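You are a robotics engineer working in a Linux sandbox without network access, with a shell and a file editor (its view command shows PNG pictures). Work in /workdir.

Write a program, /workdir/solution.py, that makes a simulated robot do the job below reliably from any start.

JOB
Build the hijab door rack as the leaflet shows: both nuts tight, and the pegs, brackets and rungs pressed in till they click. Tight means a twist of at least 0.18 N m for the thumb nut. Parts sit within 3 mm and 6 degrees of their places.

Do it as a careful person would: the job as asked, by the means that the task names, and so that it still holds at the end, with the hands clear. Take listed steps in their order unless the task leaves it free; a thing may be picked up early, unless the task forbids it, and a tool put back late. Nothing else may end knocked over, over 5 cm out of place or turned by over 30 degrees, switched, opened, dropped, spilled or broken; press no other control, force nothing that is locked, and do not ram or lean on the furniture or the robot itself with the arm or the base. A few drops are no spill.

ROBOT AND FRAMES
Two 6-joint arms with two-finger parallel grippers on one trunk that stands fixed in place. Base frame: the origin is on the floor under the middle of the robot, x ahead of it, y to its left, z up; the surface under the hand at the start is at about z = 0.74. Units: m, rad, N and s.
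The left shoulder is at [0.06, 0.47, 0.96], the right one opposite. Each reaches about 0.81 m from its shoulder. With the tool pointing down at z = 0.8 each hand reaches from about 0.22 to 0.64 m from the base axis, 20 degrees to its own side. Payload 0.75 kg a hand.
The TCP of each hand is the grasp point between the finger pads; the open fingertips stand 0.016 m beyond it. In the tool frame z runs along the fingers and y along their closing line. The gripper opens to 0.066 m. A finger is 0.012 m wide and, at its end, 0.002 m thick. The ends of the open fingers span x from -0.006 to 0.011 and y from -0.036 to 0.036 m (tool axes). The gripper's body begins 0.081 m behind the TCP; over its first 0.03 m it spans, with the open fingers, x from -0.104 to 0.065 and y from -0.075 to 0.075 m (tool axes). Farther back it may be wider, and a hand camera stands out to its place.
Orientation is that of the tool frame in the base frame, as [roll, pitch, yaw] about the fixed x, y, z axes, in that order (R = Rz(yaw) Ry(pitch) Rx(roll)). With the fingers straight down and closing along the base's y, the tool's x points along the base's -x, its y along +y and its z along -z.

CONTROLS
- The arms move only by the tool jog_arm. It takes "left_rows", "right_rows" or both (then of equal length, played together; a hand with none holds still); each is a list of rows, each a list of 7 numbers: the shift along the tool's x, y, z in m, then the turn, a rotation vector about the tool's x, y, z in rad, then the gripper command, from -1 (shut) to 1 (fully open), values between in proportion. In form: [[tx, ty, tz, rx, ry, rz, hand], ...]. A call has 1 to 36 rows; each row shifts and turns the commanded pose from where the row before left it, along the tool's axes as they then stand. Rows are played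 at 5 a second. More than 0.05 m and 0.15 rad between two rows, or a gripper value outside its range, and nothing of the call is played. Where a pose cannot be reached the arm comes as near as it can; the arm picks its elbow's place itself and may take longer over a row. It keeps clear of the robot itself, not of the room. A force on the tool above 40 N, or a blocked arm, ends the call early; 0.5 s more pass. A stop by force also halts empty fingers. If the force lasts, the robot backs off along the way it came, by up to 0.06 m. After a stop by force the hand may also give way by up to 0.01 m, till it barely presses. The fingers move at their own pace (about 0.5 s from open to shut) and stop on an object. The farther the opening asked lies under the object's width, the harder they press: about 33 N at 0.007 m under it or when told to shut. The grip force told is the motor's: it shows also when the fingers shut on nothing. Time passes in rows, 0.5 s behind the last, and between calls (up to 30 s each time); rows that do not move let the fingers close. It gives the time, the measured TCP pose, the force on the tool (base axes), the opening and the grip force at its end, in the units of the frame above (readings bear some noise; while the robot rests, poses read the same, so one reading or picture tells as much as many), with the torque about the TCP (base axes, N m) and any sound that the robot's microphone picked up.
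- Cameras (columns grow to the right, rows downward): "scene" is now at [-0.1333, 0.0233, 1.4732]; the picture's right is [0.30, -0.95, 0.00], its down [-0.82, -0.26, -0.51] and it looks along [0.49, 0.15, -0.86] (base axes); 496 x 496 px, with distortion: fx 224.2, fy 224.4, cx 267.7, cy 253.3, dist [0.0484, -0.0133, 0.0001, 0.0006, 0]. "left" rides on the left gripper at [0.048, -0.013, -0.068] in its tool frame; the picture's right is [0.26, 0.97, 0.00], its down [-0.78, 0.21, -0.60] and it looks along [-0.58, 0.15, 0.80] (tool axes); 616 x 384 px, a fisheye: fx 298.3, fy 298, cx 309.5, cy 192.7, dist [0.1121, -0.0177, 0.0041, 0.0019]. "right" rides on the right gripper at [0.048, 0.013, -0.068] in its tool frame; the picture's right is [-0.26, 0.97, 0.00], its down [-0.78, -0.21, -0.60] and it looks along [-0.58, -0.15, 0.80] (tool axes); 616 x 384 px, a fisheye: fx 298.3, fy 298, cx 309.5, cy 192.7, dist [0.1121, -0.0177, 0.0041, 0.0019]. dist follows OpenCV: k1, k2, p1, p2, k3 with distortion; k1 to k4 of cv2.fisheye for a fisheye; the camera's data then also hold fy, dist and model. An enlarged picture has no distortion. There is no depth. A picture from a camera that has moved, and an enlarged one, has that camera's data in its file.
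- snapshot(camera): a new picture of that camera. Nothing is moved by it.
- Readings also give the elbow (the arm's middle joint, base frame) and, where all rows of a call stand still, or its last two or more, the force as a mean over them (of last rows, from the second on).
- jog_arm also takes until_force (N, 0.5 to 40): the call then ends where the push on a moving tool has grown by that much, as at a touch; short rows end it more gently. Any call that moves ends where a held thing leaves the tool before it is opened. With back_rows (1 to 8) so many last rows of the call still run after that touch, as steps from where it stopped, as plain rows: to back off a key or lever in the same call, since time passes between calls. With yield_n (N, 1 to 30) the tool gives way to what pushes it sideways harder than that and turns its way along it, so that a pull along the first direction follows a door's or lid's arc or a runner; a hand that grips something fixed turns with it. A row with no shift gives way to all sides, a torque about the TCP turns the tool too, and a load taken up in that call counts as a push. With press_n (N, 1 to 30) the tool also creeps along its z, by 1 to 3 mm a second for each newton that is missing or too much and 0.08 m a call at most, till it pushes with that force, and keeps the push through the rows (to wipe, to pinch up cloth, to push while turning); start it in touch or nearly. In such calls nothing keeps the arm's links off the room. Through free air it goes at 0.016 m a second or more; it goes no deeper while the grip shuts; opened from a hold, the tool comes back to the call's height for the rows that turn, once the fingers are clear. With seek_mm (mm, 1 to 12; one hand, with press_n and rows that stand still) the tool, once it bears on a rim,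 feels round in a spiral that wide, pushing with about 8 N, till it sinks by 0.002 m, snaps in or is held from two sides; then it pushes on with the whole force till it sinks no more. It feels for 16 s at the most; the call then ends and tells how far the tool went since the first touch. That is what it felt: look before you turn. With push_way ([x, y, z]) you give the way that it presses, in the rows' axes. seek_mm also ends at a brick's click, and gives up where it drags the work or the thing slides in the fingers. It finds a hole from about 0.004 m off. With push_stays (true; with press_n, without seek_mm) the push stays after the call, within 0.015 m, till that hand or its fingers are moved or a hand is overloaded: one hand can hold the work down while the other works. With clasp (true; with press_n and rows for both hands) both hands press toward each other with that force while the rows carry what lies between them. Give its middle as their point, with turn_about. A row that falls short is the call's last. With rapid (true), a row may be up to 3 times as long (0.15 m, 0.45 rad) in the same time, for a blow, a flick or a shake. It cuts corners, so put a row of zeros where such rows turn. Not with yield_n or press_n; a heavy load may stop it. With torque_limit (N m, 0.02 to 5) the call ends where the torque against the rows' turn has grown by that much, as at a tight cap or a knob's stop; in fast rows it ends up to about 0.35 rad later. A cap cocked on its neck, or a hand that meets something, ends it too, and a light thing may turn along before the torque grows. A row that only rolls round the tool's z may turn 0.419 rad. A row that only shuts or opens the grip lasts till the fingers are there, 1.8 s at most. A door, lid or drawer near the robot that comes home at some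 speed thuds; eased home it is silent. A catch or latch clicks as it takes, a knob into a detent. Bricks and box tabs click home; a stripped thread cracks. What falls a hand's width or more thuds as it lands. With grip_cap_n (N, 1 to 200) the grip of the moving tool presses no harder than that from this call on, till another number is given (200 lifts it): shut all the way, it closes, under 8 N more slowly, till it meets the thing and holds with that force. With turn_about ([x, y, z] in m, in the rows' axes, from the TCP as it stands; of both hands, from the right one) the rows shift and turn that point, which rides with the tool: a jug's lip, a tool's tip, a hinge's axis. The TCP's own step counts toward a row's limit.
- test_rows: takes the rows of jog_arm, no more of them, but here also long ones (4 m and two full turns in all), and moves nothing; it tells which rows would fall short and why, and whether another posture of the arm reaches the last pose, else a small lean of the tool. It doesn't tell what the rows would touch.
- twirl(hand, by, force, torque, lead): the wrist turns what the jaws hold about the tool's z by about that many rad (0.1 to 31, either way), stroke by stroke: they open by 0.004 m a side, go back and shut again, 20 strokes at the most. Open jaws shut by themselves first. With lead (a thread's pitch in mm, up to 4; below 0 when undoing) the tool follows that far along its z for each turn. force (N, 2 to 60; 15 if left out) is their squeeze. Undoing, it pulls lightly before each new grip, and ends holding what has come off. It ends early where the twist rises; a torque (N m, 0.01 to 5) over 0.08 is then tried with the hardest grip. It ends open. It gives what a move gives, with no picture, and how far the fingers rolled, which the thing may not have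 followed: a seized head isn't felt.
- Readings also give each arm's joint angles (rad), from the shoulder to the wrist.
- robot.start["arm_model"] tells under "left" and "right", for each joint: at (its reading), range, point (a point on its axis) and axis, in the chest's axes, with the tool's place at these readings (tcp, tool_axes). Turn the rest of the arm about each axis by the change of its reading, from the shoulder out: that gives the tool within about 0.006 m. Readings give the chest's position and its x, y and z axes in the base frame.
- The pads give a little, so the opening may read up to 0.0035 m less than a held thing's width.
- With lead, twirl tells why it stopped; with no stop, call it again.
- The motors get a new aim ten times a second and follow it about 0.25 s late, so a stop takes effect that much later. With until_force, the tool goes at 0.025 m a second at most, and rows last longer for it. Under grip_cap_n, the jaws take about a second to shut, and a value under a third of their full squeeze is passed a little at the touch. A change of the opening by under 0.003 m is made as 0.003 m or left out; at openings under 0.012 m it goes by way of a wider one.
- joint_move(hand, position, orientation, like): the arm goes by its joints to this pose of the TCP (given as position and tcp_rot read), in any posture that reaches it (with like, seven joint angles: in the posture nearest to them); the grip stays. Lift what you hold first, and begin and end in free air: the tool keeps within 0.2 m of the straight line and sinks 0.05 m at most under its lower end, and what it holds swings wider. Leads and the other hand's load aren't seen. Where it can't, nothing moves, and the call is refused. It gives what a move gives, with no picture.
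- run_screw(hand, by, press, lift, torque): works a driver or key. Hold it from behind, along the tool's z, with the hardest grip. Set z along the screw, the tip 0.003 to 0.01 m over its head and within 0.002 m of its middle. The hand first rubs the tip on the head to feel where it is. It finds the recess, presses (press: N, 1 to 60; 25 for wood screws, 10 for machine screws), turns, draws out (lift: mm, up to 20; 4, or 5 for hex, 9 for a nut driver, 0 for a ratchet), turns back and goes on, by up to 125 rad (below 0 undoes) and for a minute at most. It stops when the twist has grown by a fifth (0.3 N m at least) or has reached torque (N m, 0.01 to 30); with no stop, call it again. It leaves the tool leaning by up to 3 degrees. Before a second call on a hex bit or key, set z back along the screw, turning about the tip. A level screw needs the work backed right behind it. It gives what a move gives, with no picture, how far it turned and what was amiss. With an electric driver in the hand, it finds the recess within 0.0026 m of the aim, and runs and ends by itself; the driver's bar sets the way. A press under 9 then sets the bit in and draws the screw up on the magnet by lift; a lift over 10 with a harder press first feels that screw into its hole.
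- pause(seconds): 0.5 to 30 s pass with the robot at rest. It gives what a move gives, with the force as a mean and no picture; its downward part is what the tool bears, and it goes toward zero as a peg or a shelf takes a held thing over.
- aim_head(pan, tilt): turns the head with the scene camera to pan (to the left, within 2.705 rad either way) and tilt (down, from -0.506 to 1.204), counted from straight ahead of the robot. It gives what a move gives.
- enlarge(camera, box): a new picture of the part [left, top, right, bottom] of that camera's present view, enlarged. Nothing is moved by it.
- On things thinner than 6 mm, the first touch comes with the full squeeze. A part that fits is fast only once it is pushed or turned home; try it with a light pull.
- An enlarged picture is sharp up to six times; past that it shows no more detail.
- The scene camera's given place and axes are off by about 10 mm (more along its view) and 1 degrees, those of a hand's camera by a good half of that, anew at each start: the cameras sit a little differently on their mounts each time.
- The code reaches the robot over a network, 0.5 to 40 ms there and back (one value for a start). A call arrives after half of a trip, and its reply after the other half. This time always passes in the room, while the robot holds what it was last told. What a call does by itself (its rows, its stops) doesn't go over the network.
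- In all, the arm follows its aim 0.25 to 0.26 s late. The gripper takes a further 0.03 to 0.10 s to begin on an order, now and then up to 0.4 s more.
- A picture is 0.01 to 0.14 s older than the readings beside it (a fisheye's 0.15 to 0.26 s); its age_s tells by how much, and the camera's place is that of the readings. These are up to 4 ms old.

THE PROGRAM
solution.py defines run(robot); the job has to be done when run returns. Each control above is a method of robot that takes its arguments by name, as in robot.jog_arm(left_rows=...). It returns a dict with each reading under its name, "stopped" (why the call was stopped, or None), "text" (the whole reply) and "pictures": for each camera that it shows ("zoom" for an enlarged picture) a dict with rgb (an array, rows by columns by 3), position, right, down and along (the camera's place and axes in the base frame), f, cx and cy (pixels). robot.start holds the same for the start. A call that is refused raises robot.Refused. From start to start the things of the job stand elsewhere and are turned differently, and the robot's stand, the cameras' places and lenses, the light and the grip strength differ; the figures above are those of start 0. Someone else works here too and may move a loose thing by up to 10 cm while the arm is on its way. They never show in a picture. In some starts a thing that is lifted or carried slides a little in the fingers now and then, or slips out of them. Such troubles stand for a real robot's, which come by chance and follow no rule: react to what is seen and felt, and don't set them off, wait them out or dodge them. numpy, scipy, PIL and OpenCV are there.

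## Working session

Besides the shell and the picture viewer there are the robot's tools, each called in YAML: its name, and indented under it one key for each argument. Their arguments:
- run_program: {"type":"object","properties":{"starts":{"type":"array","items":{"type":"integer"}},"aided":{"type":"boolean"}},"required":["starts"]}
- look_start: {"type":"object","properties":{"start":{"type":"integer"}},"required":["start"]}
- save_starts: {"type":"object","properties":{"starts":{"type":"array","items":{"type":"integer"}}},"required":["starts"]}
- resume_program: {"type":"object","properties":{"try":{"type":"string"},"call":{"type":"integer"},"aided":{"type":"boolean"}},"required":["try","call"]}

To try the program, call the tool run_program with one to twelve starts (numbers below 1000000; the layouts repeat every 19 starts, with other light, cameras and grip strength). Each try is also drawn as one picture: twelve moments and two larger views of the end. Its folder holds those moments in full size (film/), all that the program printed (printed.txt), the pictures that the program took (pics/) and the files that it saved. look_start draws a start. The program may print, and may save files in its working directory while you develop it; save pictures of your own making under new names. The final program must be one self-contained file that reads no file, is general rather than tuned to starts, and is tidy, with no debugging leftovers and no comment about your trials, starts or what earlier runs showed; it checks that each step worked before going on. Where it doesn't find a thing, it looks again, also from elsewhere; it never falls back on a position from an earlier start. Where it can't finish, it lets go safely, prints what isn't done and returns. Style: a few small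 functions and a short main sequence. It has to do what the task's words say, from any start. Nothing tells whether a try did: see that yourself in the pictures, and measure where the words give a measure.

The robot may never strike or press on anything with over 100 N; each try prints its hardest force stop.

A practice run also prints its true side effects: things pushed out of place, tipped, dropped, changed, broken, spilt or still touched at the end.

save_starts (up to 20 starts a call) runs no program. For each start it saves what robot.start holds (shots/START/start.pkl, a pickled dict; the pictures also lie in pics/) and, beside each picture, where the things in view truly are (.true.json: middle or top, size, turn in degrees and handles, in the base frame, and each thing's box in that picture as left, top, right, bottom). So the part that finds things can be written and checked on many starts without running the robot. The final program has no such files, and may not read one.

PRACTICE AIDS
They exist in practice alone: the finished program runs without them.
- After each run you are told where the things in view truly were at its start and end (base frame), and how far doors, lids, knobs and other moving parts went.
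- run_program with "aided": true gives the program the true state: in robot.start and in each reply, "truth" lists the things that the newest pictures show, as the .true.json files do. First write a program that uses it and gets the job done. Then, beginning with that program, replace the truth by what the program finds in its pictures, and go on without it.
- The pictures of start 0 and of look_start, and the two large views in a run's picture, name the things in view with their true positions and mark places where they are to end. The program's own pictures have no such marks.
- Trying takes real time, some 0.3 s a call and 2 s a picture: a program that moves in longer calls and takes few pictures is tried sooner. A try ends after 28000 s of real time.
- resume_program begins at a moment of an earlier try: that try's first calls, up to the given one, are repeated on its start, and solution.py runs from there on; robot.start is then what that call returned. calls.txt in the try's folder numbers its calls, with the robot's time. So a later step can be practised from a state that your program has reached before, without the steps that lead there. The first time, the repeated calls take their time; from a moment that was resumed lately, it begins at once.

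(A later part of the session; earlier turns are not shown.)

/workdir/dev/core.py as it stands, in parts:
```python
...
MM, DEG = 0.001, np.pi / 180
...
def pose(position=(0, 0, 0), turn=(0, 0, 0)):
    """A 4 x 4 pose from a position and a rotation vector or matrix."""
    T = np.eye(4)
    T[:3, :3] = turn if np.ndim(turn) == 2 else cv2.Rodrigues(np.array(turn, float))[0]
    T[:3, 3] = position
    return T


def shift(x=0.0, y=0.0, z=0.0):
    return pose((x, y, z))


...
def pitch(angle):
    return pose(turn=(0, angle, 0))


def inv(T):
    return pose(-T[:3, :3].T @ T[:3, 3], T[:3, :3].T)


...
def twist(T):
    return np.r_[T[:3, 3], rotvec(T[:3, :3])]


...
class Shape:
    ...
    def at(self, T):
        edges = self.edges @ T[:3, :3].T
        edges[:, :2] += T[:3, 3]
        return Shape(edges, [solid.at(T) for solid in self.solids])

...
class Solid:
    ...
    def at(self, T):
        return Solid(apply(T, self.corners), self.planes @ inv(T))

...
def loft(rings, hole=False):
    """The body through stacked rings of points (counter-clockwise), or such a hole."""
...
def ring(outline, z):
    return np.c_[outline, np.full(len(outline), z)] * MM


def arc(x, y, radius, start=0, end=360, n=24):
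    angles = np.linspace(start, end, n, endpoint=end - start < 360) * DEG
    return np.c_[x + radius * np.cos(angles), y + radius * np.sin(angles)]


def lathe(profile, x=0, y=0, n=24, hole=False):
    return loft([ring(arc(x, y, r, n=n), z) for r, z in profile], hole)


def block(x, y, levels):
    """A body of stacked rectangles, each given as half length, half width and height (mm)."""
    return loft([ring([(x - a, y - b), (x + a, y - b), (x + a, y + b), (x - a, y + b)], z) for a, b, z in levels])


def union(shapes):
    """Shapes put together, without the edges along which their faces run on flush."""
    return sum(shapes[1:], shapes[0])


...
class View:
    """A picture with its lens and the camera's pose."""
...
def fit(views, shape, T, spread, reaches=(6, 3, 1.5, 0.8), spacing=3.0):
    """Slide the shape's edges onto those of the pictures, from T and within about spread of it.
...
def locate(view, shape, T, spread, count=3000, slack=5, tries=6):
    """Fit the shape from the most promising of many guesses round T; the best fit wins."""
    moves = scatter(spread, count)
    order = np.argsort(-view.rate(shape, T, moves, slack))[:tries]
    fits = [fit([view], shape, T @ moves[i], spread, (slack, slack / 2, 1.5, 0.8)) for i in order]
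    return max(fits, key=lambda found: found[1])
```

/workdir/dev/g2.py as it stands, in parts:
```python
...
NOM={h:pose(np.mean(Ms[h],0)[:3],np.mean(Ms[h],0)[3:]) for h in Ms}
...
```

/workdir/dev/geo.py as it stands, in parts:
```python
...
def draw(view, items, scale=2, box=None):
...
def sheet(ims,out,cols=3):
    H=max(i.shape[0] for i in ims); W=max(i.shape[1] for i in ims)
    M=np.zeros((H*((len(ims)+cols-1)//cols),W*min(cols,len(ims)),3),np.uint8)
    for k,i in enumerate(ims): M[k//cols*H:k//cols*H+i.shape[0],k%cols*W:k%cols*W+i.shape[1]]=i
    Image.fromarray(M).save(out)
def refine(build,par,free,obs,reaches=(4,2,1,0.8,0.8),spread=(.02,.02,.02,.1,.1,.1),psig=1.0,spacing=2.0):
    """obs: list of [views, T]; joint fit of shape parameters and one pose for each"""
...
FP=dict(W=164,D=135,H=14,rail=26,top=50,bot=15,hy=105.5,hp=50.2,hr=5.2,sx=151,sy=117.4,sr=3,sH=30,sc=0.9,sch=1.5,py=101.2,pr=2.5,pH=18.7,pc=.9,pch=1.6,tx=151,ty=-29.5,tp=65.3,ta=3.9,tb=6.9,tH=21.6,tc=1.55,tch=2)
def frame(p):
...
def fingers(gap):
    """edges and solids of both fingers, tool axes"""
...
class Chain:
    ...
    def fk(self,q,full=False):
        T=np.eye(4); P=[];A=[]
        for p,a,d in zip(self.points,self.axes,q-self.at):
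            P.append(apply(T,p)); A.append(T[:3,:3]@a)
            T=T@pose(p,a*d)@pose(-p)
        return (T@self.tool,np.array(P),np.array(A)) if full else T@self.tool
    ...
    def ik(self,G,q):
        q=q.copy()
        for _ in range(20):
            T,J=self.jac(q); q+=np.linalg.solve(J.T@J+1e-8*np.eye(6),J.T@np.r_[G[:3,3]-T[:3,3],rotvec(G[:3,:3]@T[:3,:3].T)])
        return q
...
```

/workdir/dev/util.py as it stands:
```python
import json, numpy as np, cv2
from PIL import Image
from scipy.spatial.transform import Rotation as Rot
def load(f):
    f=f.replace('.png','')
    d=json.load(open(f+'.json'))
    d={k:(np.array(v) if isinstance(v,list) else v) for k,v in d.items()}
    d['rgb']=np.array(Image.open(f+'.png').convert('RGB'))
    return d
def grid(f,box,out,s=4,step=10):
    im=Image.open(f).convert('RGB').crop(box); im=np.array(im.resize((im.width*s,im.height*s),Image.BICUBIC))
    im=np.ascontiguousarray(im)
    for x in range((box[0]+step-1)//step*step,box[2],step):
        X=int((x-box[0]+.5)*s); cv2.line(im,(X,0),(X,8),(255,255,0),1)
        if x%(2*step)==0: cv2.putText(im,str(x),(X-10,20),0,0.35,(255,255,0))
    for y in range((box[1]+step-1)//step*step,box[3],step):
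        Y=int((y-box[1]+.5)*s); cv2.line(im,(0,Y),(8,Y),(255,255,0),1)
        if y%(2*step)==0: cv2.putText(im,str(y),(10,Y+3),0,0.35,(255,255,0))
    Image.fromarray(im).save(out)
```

```bash
cd /workdir; cat > dev/g7.py <<'EOF'
import sys,time,pickle; sys.path.insert(0,'dev')
from geo import *
from g2 import NOM
np.set_printoptions(linewidth=200,suppress=True,precision=2)
out,_=pickle.load(open('dev/g5.pkl','rb')); _,Ts=pickle.load(open('dev/g4.pkl','rb'))
D,F,am,cp,mountL=out['008_start0']; chL=Chain({'arm_model':am,'chest position':cp},'left')
def res(x): return np.r_[np.ravel([twist(inv(F@inv(d['T']))@shift(*x[:3])@chL.fk(d['qr']+x[3:]))/[MM,MM,MM,.3*DEG,.3*DEG,.3*DEG] for d in D]),x/.1]
for d in D: d['qr']=chL.ik(d['read'],d['q'])
X=least_squares(res,np.zeros(9)).x
def leftview(f,gap=.0661):
    v=View(load('runs/'+f)); R=v.told@inv(NOM['left'])
    qs=[chL.ik(R,np.array(q)) for q in ([.3,.3,1.5,0,1.3,.3],[.3,.3,2,.8,.5,0],[.3,0,2.2,-.8,.5,0])]
    q=min(qs,key=lambda q:np.abs(twist(inv(chL.fk(q))@R)).sum()*100+abs(q[3]))
    T=shift(*X[:3])@chL.fk(q+X[3:]); v.camera=T@mountL; v.blinds=[(s.at(T),1*MM) for s in fingers(gap).solids]; return v
def rightview(f,gap=.0661):
    v=View(load('runs/'+f)); T=v.told@inv(NOM['right']); v.camera=T@inv(Ts[1])@NOM['right']; v.blinds=[(s.at(T),1*MM) for s in fingers(gap).solids]; return v
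def sceneview(f,ref='004_start0/pics/009_zoom'):
    r=View(load('runs/'+ref)); T=fit([r],frame(FP),F,(.02,.02,.02,.05,.05,.05),reaches=(24,12,6,3,1.5,.8))[0]
    v=View(load('runs/'+f)); v.camera=F@inv(T)@v.told; return v
def plate(p):
    g=type('g',(),p); o=np.r_[arc(g.w-g.r1,-g.l+g.r1,g.r1,-90,0,5),arc(g.w-g.r2,g.l-g.r2,g.r2,0,90,7),arc(g.r2-g.w,g.l-g.r2,g.r2,90,180,7),arc(g.r1-g.w,g.r1-g.l,g.r1,180,270,5)]
    return union([loft([ring(o,0),ring(o,g.t)])]+[lathe([(r,0),(r,g.t)],0,y,hole=True) for y,r in ((g.y1,g.h1),(g.y2,g.h2),(g.y3,g.h3))])
PP=dict(w=12,l=33,t=4,r1=4,r2=9,y1=-25,y2=-9,y3=21,h1=3,h2=3.5,h3=7)
def peg(p):
    g=type('g',(),p); return lathe([(g.rc,0),(g.rc,g.z1),(g.rs,g.z2),(g.rs,g.z3),(g.rh,g.z4),(g.rh,g.z5),(g.rt,g.z6)])
GP=dict(rc=8.5,z1=2,rs=5.5,z2=7,z3=34,rh=10.5,z4=39,z5=46,rt=7,z6=50)
def nut(p):
    g=type('g',(),p); return lathe([(g.r,0),(g.r,g.t)],n=12)+lathe([(g.h,0),(g.h,g.t)],hole=True)
NP=dict(r=13,t=9,h=3)
def bracket(p):
    g=type('g',(),p); o=np.r_[[(-g.b,0),(g.b,0),(g.b,g.H),(g.m,g.H),(g.r,g.zf)],arc(0,g.zc,g.r,0,-180,9),[(-g.r,g.zf),(-g.m,g.H),(-g.b,g.H)]]
    S=loft([ring(o,-g.a),ring(o,g.a)]).at(pose(turn=[[0,0,1],[1,0,0],[0,1,0]]))
    S.solids=block(0,0,[(g.a,g.b,0),(g.a,g.b,g.zc-g.r)]).solids+[block(0,s*(g.b+g.r)/2,[(g.a,(g.b-g.r)/2,0),(g.a,(g.b-g.r)/2,g.zf)]).solids[0] for s in (-1,1)]
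    return S
BP=dict(a=8,b=13,H=42,m=9.5,r=6.7,zf=36,zc=30)
def rung(p):
    g=type('g',(),p); h=[(g.r,g.z1),(g.R,g.z2),(g.R,g.z3),(g.e,g.L)]
    return lathe([(r,-z) for r,z in h[::-1]]+h).at(pitch(np.pi/2))
RP=dict(r=6.5,z1=160,R=9,z2=164,z3=168,e=5.5,L=172)
if __name__=='__main__':
    ims=[]
    def do(build,par,free,groups,spread=[.004,.004,.002,.01,.01,.03],show=(),**k):
        obs=[]
        for vs,T in groups:
            T,m,n=locate(vs[0],build(par),T,spread,slack=k.get('slack',9)); print(round(m,2),end=' ')
            obs.append([vs,T])
        par=refine(build,par,free,obs,reaches=(8,6,4,3,2,1.5,1,1),spread=np.array(spread)/2)
        for o in obs: print('   at',twist(o[1])/([MM]*3+[DEG]*3))
        for i,j in show: ims.append(draw(obs[i][0][j],[(build(par),obs[i][1])],1))
        return par
    L=leftview
    do(plate,PP,[k for k in PP if k!='l'],[([L('005_start0/pics/003_zoom')],pose((.499,.559,.753),(0,0,-85*DEG))),([L('006_start0/pics/015_zoom')],pose((.499,.559,.753),(0,0,-85*DEG)))],show=[(0,0)])
    do(peg,GP,list(GP),[([L('006_start0/pics/015_zoom')],shift(.486,.442,.754)),([L('005_start0/pics/006_zoom')],shift(.379,.457,.754)),([L('005_start0/pics/006_zoom')],shift(.432,.45,.754)),([L('006_start0/pics/013_left')],shift(.486,.442,.754))],show=[(0,0),(1,0)])
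    do(nut,NP,list(NP),[([L('006_start0/pics/020_zoom')],shift(.3077,.5128,.74)),([sceneview('004_start0/pics/010_zoom')],shift(.3077,.5128,.74)),([sceneview('004_start0/pics/010_zoom')],shift(.32,.421,.74))],spread=[.003,.003,.0005,.005,.005,.2],show=[(0,0)])
    B=pose((.359,-.174,.74),(0,0,-100*DEG))
    do(bracket,BP,['m','r','zf','zc','a','b'],[([rightview(f)],B) for f in ('006_start0/pics/026_zoom','005_start0/pics/069_zoom','005_start0/pics/072_zoom')],spread=[.008]*3+[.04]*3,slack=15,show=[(0,0)])
    v=sceneview('004_start0/pics/011_zoom')
    do(rung,RP,[k for k in RP],[([v],pose((.4555,y,.759),(0,0,1*DEG))) for y in (-.009,-.057,-.105)],spread=[.003,.003,.001,.001,.003,.01],slack=4,show=[(0,0)])
    sheet(ims,'pics/m.png')
EOF
python3 dev/g7.py
```

```text
0.73 0.28 rms 0.431 inl 0.61 w=12.08(0.03) t=4.06(0.07) r1=2.81(0.19) r2=9.15(0.26) y1=-26.02(0.08) y2=-9.00(0.09) y3=19.13(0.10) h1=2.92(0.05) h2=3.52(0.05) h3=6.73(0.05)
   at [498.14 561.31 753.4    0.78  -0.09 -84.76]
   at [503.03 561.79 751.65   0.69  -0.16 -89.27]
0.43 0.57 0.53 0.63 rms 0.506 inl 0.62 rc=9.04(0.04) z1=2.54(0.06) rs=5.35(0.03) z2=8.27(0.11) z3=31.92(0.14) rh=10.54(0.05) z4=36.81(0.15) z5=45.79(0.18) rt=7.03(0.05) z6=49.80(0.19)
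   at [481.56 442.49 752.87   0.18   0.17  -1.53]
   at [377.74 459.17 756.66   0.19  -0.04   2.96]
   at [430.81 451.97 756.92   0.2    0.17  -1.03]
   at [482.26 441.6  751.99  -0.53   0.09   3.27]
0.29 0.55 0.58 rms 0.31 inl 0.76 r=14.52(0.05) t=9.32(0.32) h=3.45(0.03)
   at [304.44 509.8  740.73   0.08  -0.24   9.69]
   at [304.61 511.24 740.84  -0.3    0.71   1.26]
   at [317.88 419.98 740.6   -0.18  -0.01   1.15]
0.4 0.64 0.64 rms 0.252 inl 0.72 m=8.96(0.03) r=6.20(0.03) zf=37.82(0.06) zc=32.28(0.05) a=8.02(0.03) b=13.02(0.03)
   at [ 358.15 -169.45  740.58    0.93   -0.75  -96.76]
   at [ 360.17 -178.46  738.04   -0.93   -1.28  -96.7 ]
   at [ 362.86 -179.72  739.97   -1.35   -1.43  -96.74]
0.74 0.7 0.73 rms 0.325 inl 0.79 r=5.80(0.06) z1=157.88(0.77) R=8.88(0.20) z2=163.50(0.70) z3=168.39(0.30) e=5.99(0.30) L=171.58(0.33)
   at [454.47 -10.59 760.15  -0.03  -0.17   1.06]
   at [455.9  -58.83 759.09   0.05  -0.21   1.08]
   at [ 456.11 -107.    759.9    -0.02   -0.18    1.05]
```

View /workdir/pics/m.png

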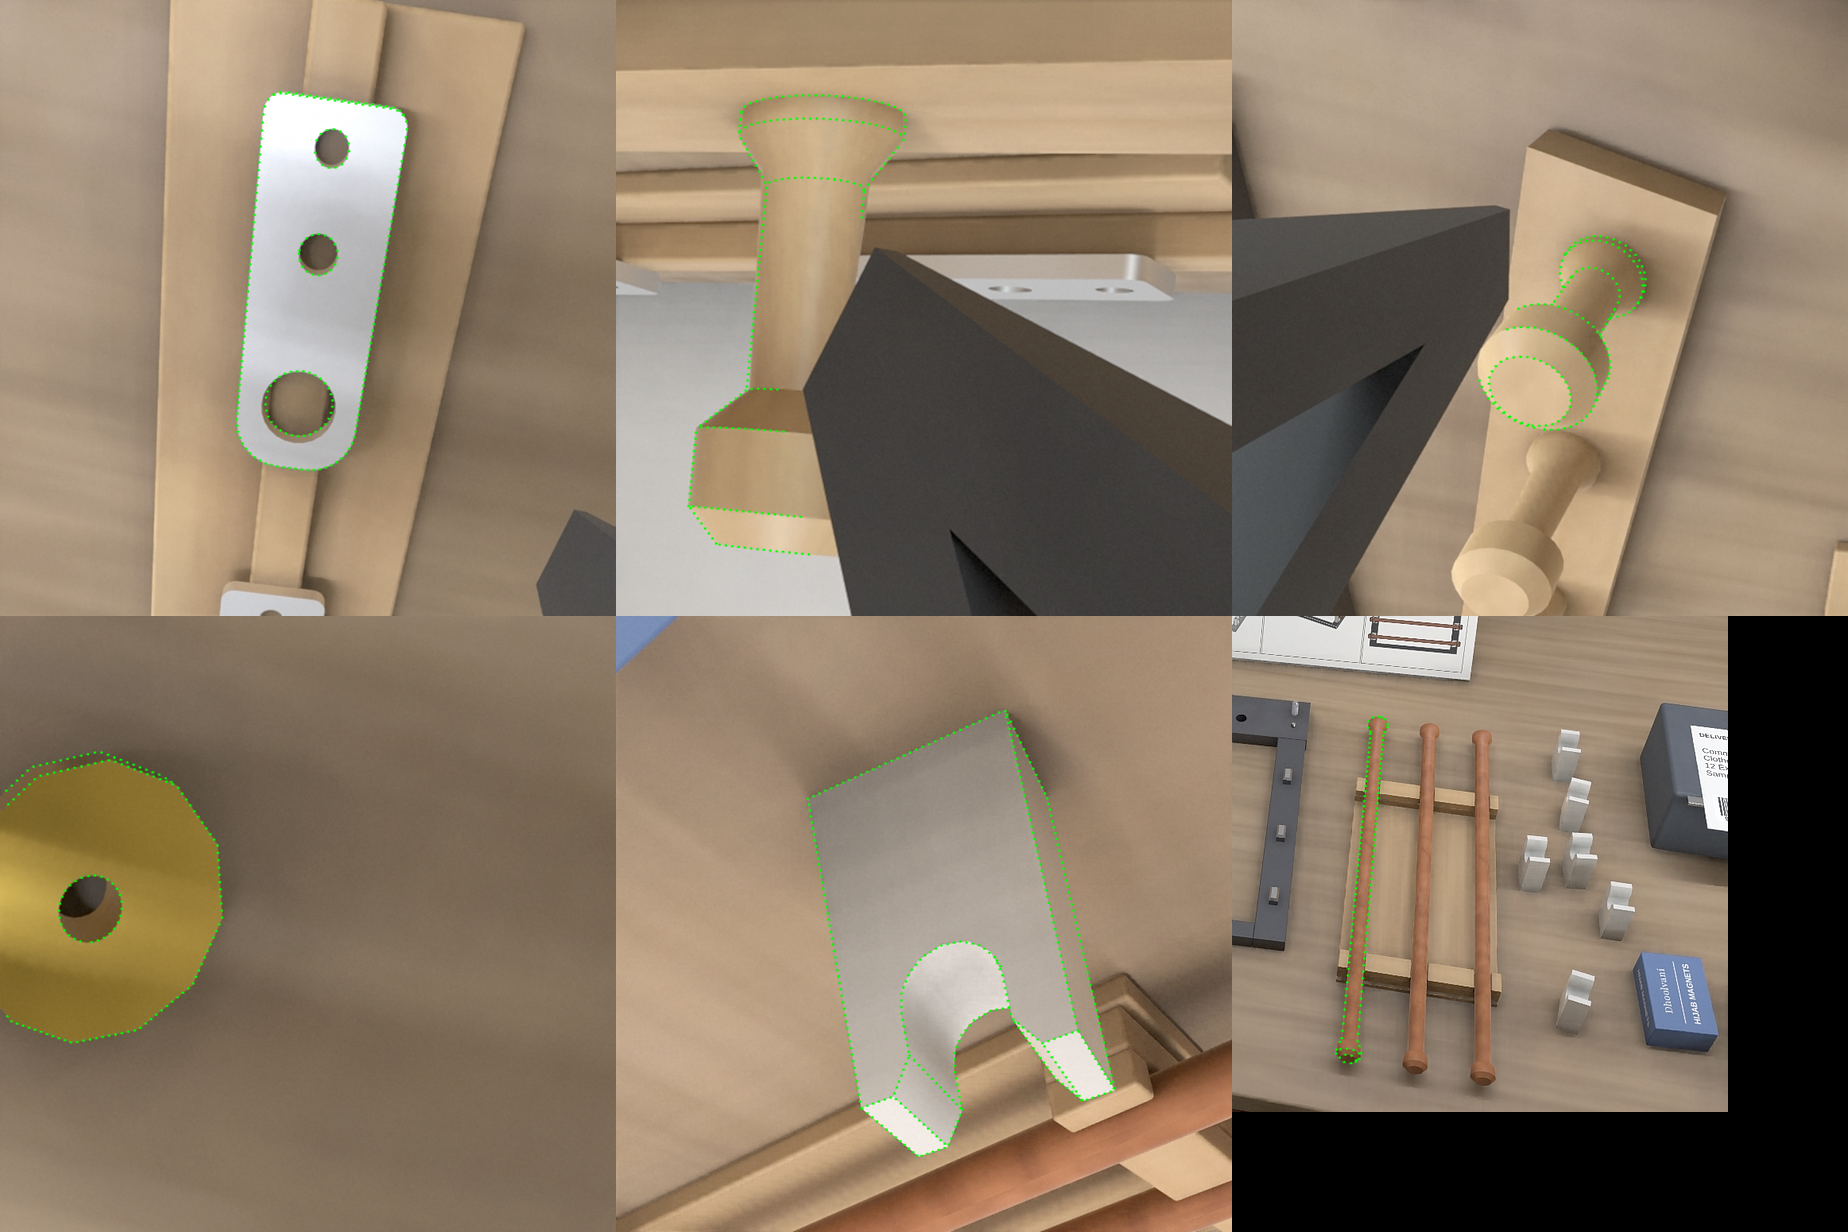

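```bash
cd /workdir; cat dev/core.py
```

```text
import cv2
import numpy as np
from scipy.spatial import ConvexHull
from scipy.spatial.transform import Rotation

MM, DEG = 0.001, np.pi / 180


# ---------------------------------------------------------------- poses

def pose(position=(0, 0, 0), turn=(0, 0, 0)):
    """A 4 x 4 pose from a position and a rotation vector or matrix."""
    T = np.eye(4)
    T[:3, :3] = turn if np.ndim(turn) == 2 else cv2.Rodrigues(np.array(turn, float))[0]
    T[:3, 3] = position
    return T


def shift(x=0.0, y=0.0, z=0.0):
    return pose((x, y, z))


def spin(angle):
    return pose(turn=(0, 0, angle))


def pitch(angle):
    return pose(turn=(0, angle, 0))


def inv(T):
    return pose(-T[:3, :3].T @ T[:3, 3], T[:3, :3].T)


def apply(T, points):
    return np.asarray(points) @ T[:3, :3].T + T[:3, 3]


def rotvec(R):
    return Rotation.from_matrix(R).as_rotvec()


def twist(T):
    return np.r_[T[:3, 3], rotvec(T[:3, :3])]


def nudge(T, step):
    return T @ pose(step[:3], step[3:])


def heading(T):
    return np.arctan2(T[1, 0], T[0, 0])


def unit(v):
    return v / (np.linalg.norm(v, axis=-1, keepdims=True) + 1e-12)


def wrap(angle, period=2 * np.pi):
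    return (angle + period / 2) % period - period / 2


# ---------------------------------------------------------------- shapes

class Shape:
    """Edges (two ends and the normals of the two faces) and the convex solids that hide things."""

    def __init__(self, edges, solids):
        self.edges, self.solids = edges, solids

    def __add__(self, other):
        return Shape(np.concatenate([self.edges, other.edges]), self.solids + other.solids)

    def at(self, T):
        edges = self.edges @ T[:3, :3].T
        edges[:, :2] += T[:3, 3]
        return Shape(edges, [solid.at(T) for solid in self.solids])

    def outline(self, eye):
        """Which edges show from the eye: silhouettes, and creases that face it."""
        a, b, n1, n2 = self.edges.transpose(1, 0, 2)
        sight = eye - (a + b) / 2
        front1, front2 = (sight * n1).sum(1) > 0, (sight * n2).sum(1) > 0
        return (front1 != front2) | (front1 & ((n1 * n2).sum(1) < 0.85))


class Solid:
    def __init__(self, corners, planes=None):
        self.corners = np.asarray(corners, float)
        if planes is None:
            planes = ConvexHull(self.corners).equations
            planes = planes[np.unique(planes.round(5), axis=0, return_index=True)[1]]
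        self.planes = planes
        self.middle = self.corners.mean(0)
        self.radius = np.linalg.norm(self.corners - self.middle, axis=1).max()

    def at(self, T):
        return Solid(apply(T, self.corners), self.planes @ inv(T))

    def depth(self, points):
        """How far the points lie outside (roughly; below zero inside)."""
        return (points @ self.planes[:, :3].T + self.planes[:, 3]).max(1)

    def hides(self, eye, points, margin):
        rays = points - eye
        along = np.clip(rays @ (self.middle - eye) / (rays * rays).sum(1), 0, 1)
        near = np.linalg.norm(eye + along[:, None] * rays - self.middle, axis=1) < self.radius + 2 * abs(margin)
        if near.any():
            slope = rays[near] @ self.planes[:, :3].T + 1e-12
            t = (margin - self.planes[:, :3] @ eye - self.planes[:, 3]) / slope
            near[near] = np.where(slope < 0, t, 0).max(1).clip(0) < np.where(slope > 0, t, 1).min(1).clip(None, 1)
        return near


def loft(rings, hole=False):
    """The body through stacked rings of points (counter-clockwise), or such a hole."""
    a = np.array(rings, float)
    b = np.roll(a, -1, 1)
    sides = unit(np.cross(b[1:] - a[:-1], a[1:] - b[:-1])) * (-1 if hole else 1)
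    cap = np.broadcast_to(unit(np.cross(a[0], b[0]).sum(0)), (1, *a[0].shape))
    faces = np.concatenate([-cap, sides, cap])
    around = np.stack([a, b, faces[:-1], faces[1:]], 2)
    upright = np.stack([a[:-1], a[1:], np.roll(sides, 1, 1), sides], 2)
    if hole:
        return Shape(around[-1], [])
    edges = np.concatenate([around, upright]).reshape(-1, 4, 3)
    return Shape(edges, [Solid(np.concatenate(a[k:k + 2])) for k in range(len(a) - 1)])


def ring(outline, z):
    return np.c_[outline, np.full(len(outline), z)] * MM


def arc(x, y, radius, start=0, end=360, n=24):
    angles = np.linspace(start, end, n, endpoint=end - start < 360) * DEG
    return np.c_[x + radius * np.cos(angles), y + radius * np.sin(angles)]


def lathe(profile, x=0, y=0, n=24, hole=False):
    return loft([ring(arc(x, y, r, n=n), z) for r, z in profile], hole)


def block(x, y, levels):
    """A body of stacked rectangles, each given as half length, half width and height (mm)."""
    return loft([ring([(x - a, y - b), (x + a, y - b), (x + a, y + b), (x - a, y + b)], z) for a, b, z in levels])


def union(shapes):
    """Shapes put together, without the edges along which their faces run on flush."""
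    return sum(shapes[1:], shapes[0])


# ---------------------------------------------------------------- pictures

class View:
    """A picture with its lens and the camera's pose."""

    def __init__(self, picture, camera=None):
        self.rgb = np.asarray(picture['rgb'])
        self.image = cv2.GaussianBlur(self.rgb.astype(np.float32), (0, 0), 0.6)
        self.focal = np.array([picture['f'], picture.get('fy', picture['f'])])
        self.middle = np.array([picture['cx'], picture['cy']])
        self.dist = np.array(picture.get('dist', np.zeros(4)))
        self.fisheye = picture.get('model') == 'fisheye'
        axes = Rotation.from_matrix(np.array([picture[k] for k in ('right', 'down', 'along')]).T)
        self.told = pose(picture['position'], axes.as_matrix())
        self.camera = self.told if camera is None else camera
        self.blinds, self.fields = [], {}

    def pixels(self, points):
        p = (points - self.camera[:3, 3]) @ self.camera[:3, :3]
        r = np.hypot(p[..., 0], p[..., 1]) + 1e-12
        t = np.arctan2(r, p[..., 2]) if self.fisheye else r / np.maximum(p[..., 2], 1e-6)
        k = self.dist if self.fisheye else (*self.dist[:2], 0, 0)
        t2 = np.minimum(t * t, 3)
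        bent = t * (1 + t2 * (k[0] + t2 * (k[1] + t2 * (k[2] + t2 * k[3]))))
        return self.middle + self.focal * p[..., :2] * (bent / r)[..., None]

    def inside(self, uv, border=4):
        return ((uv > border) & (uv < np.array(self.rgb.shape[1::-1]) - 1 - border)).all(-1)

    def samples(self, shape, T, spacing=3.0):
        """Points and directions (in the shape's axes) along those of its edges that show."""
        eye = apply(inv(T), self.camera[:3, 3])
        index = np.flatnonzero(shape.outline(eye))
        a, b = shape.edges[index, 0], shape.edges[index, 1]
        nearest = a + (b - a) * np.clip(((eye - a) * (b - a)).sum(1) / ((b - a) ** 2).sum(1), 0.25, 0.75)[:, None]
        sight = nearest - eye
        length = np.linalg.norm(np.cross(b - a, sight), axis=1) / (sight ** 2).sum(1) * self.focal[0]
        ends = np.cumsum(np.minimum(length, 600))
        marks = np.arange(spacing / 2, ends[-1], spacing)
        i = np.searchsorted(ends, marks)
        part = ((ends[i] - marks) / np.minimum(length[i], 600))[:, None]
        points = b[i] + (a[i] - b[i]) * part
        keep = self.inside(self.pixels(apply(T, points)))
        for solid in shape.solids:
            keep[keep] = ~solid.hides(eye, points[keep], -0.1 * MM)
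        for solid, margin in self.blinds:
            keep[keep] = ~solid.hides(self.camera[:3, 3], apply(T, points[keep]), margin)
        self.last = index[i][keep], part[keep]
        return points[keep], unit(b - a)[i][keep]

    def normals(self, points, directions):
        uv = self.pixels(points)
        along = unit(self.pixels(points + directions * 1e-5) - uv)
        return uv, along[:, ::-1] * [1, -1]

    def steps(self, uv, normals, reach):
        """Offsets and strengths of the steps in colour across each edge point."""
        offsets = np.arange(-reach - 1, reach + 1.01, 0.5)
        line = (uv[:, None] + offsets[:, None] * normals[:, None]).astype(np.float32)
        side = (normals[:, None, ::-1] * [1, -1]).astype(np.float32)
        profile = sum(cv2.remap(self.image, line + k * side, None, cv2.INTER_LINEAR,
                                borderMode=cv2.BORDER_REPLICATE) for k in (-1, 0, 1)) / 3
        slope = np.linalg.norm(profile[:, 2:] - profile[:, :-2], axis=2)
        left, mid, right = slope[:, :-2], slope[:, 1:-1], slope[:, 2:]
        peak = (mid >= left) & (mid > right)
        fine = 0.25 * (left - right) / np.minimum(left - 2 * mid + right, -1e-9)
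        faint = 0.05 * (profile[:, 2:-2].mean(2) + 25)
        return offsets[2:-2] + np.where(peak, fine, 0), np.where(peak, mid ** 2 / (mid ** 2 + faint ** 2), 0)

    def field(self, slack):
        """For 12 directions, how strong an edge across that direction is within slack pixels."""
        if slack not in self.fields:
            gx, gy = (cv2.Sobel(np.log(self.image + 25), -1, *d, scale=1 / 8) for d in ((1, 0), (0, 1)))
            xx, xy, yy = (cv2.GaussianBlur((a * b).sum(2), (0, 0), 1.0) for a, b in ((gx, gx), (gx, gy), (gy, gy)))
            power = np.hypot(xx - yy, 2 * xy)
            way, strength = np.arctan2(2 * xy, xx - yy), power / (power + 0.04 ** 2)
            disc = cv2.getStructuringElement(cv2.MORPH_ELLIPSE, (2 * slack - 1,) * 2)
            maps = [strength * np.exp(4 * (np.cos(way - k * np.pi / 6) - 1)).astype(np.float32) for k in range(12)]
            self.fields[slack] = np.array([cv2.GaussianBlur(cv2.dilate(m, disc), (0, 0), slack / 2) for m in maps])
        return self.fields[slack]

    def rate(self, shape, T, moves, slack, count=120):
        """How well the shape's edges lie on the picture's after each of these small moves from T."""
        points, directions = self.samples(shape, T, 2.0)
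        if len(points) < 8:
            return np.zeros(len(moves))
        pick = np.linspace(0, len(points) - 1, min(count, len(points))).astype(int)
        _, normals = self.normals(apply(T, points[pick]), directions[pick] @ T[:3, :3].T)
        way = np.round(np.arctan2(normals[:, 1], normals[:, 0]) * 12 / np.pi).astype(int) % 12
        poses = T @ moves
        uv = self.pixels(points[pick] @ poses[:, :3, :3].transpose(0, 2, 1) + poses[:, None, :3, 3])
        seen = self.inside(uv, 1)
        u, v = (np.round(uv) * seen[..., None]).astype(int).transpose(2, 0, 1)
        return np.where(seen, self.field(slack)[way, v, u], 0.2).mean(1)


def scatter(spread, count):
    """Small moves, spread at random as widely as given; the first is no move."""
    steps = np.random.default_rng(0).normal(size=(count, 6)) * spread
    steps[0] = 0
    moves = np.tile(np.eye(4), (count, 1, 1))
    moves[:, :3, :3], moves[:, :3, 3] = Rotation.from_rotvec(steps[:, 3:]).as_matrix(), steps[:, :3]
    return moves


def fit(views, shape, T, spread, reaches=(6, 3, 1.5, 0.8), spacing=3.0):
    """Slide the shape's edges onto those of the pictures, from T and within about spread of it.

    Gives the pose, the share of the edges that found a match, and their number.
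    """
    start, prior = T, np.diag(1 / np.square(spread))
    for reach in reaches:
        rows = []
        for view in views:
            points, directions = view.samples(shape, T, spacing)
            if len(points):
                uv, normals = view.normals(apply(T, points), directions @ T[:3, :3].T)
                moved = [view.pixels(apply(nudge(T, e), points)) - uv for e in np.eye(6) * 1e-6]
                jacobian = np.stack([(m * normals).sum(1) for m in moved], 1) / 1e-6
                rows.append((jacobian, *view.steps(uv, normals, np.ceil(2 * reach + 1))))
        if not rows:
            return start, 0.0, 0
        J, offsets, strengths = (np.concatenate(part) for part in zip(*rows))
        step, drift = np.zeros(6), twist(inv(start) @ T)
        for _ in range(6):
            miss = offsets - (J @ step)[:, None]
            pull = strengths * np.exp(-0.5 * (miss / reach) ** 2)
            weight = pull.sum(1) / (pull.sum(1) + 0.25) / (2 * reach) ** 2
            residual = (pull * miss).sum(1) / (pull.sum(1) + 1e-9)
            step += np.linalg.solve(J.T * weight @ J + prior, J.T @ (weight * residual) - prior @ (drift + step))
        T = nudge(T, step)
    match = (strengths * np.exp(-0.5 * (offsets - (J @ step)[:, None]) ** 2)).max(1)
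    fit.last = (J, residual, weight)
    return T, float(match.mean()), len(match)


def locate(view, shape, T, spread, count=3000, slack=5, tries=6):
    """Fit the shape from the most promising of many guesses round T; the best fit wins."""
    moves = scatter(spread, count)
    order = np.argsort(-view.rate(shape, T, moves, slack))[:tries]
    fits = [fit([view], shape, T @ moves[i], spread, (slack, slack / 2, 1.5, 0.8)) for i in order]
    return max(fits, key=lambda found: found[1])
```

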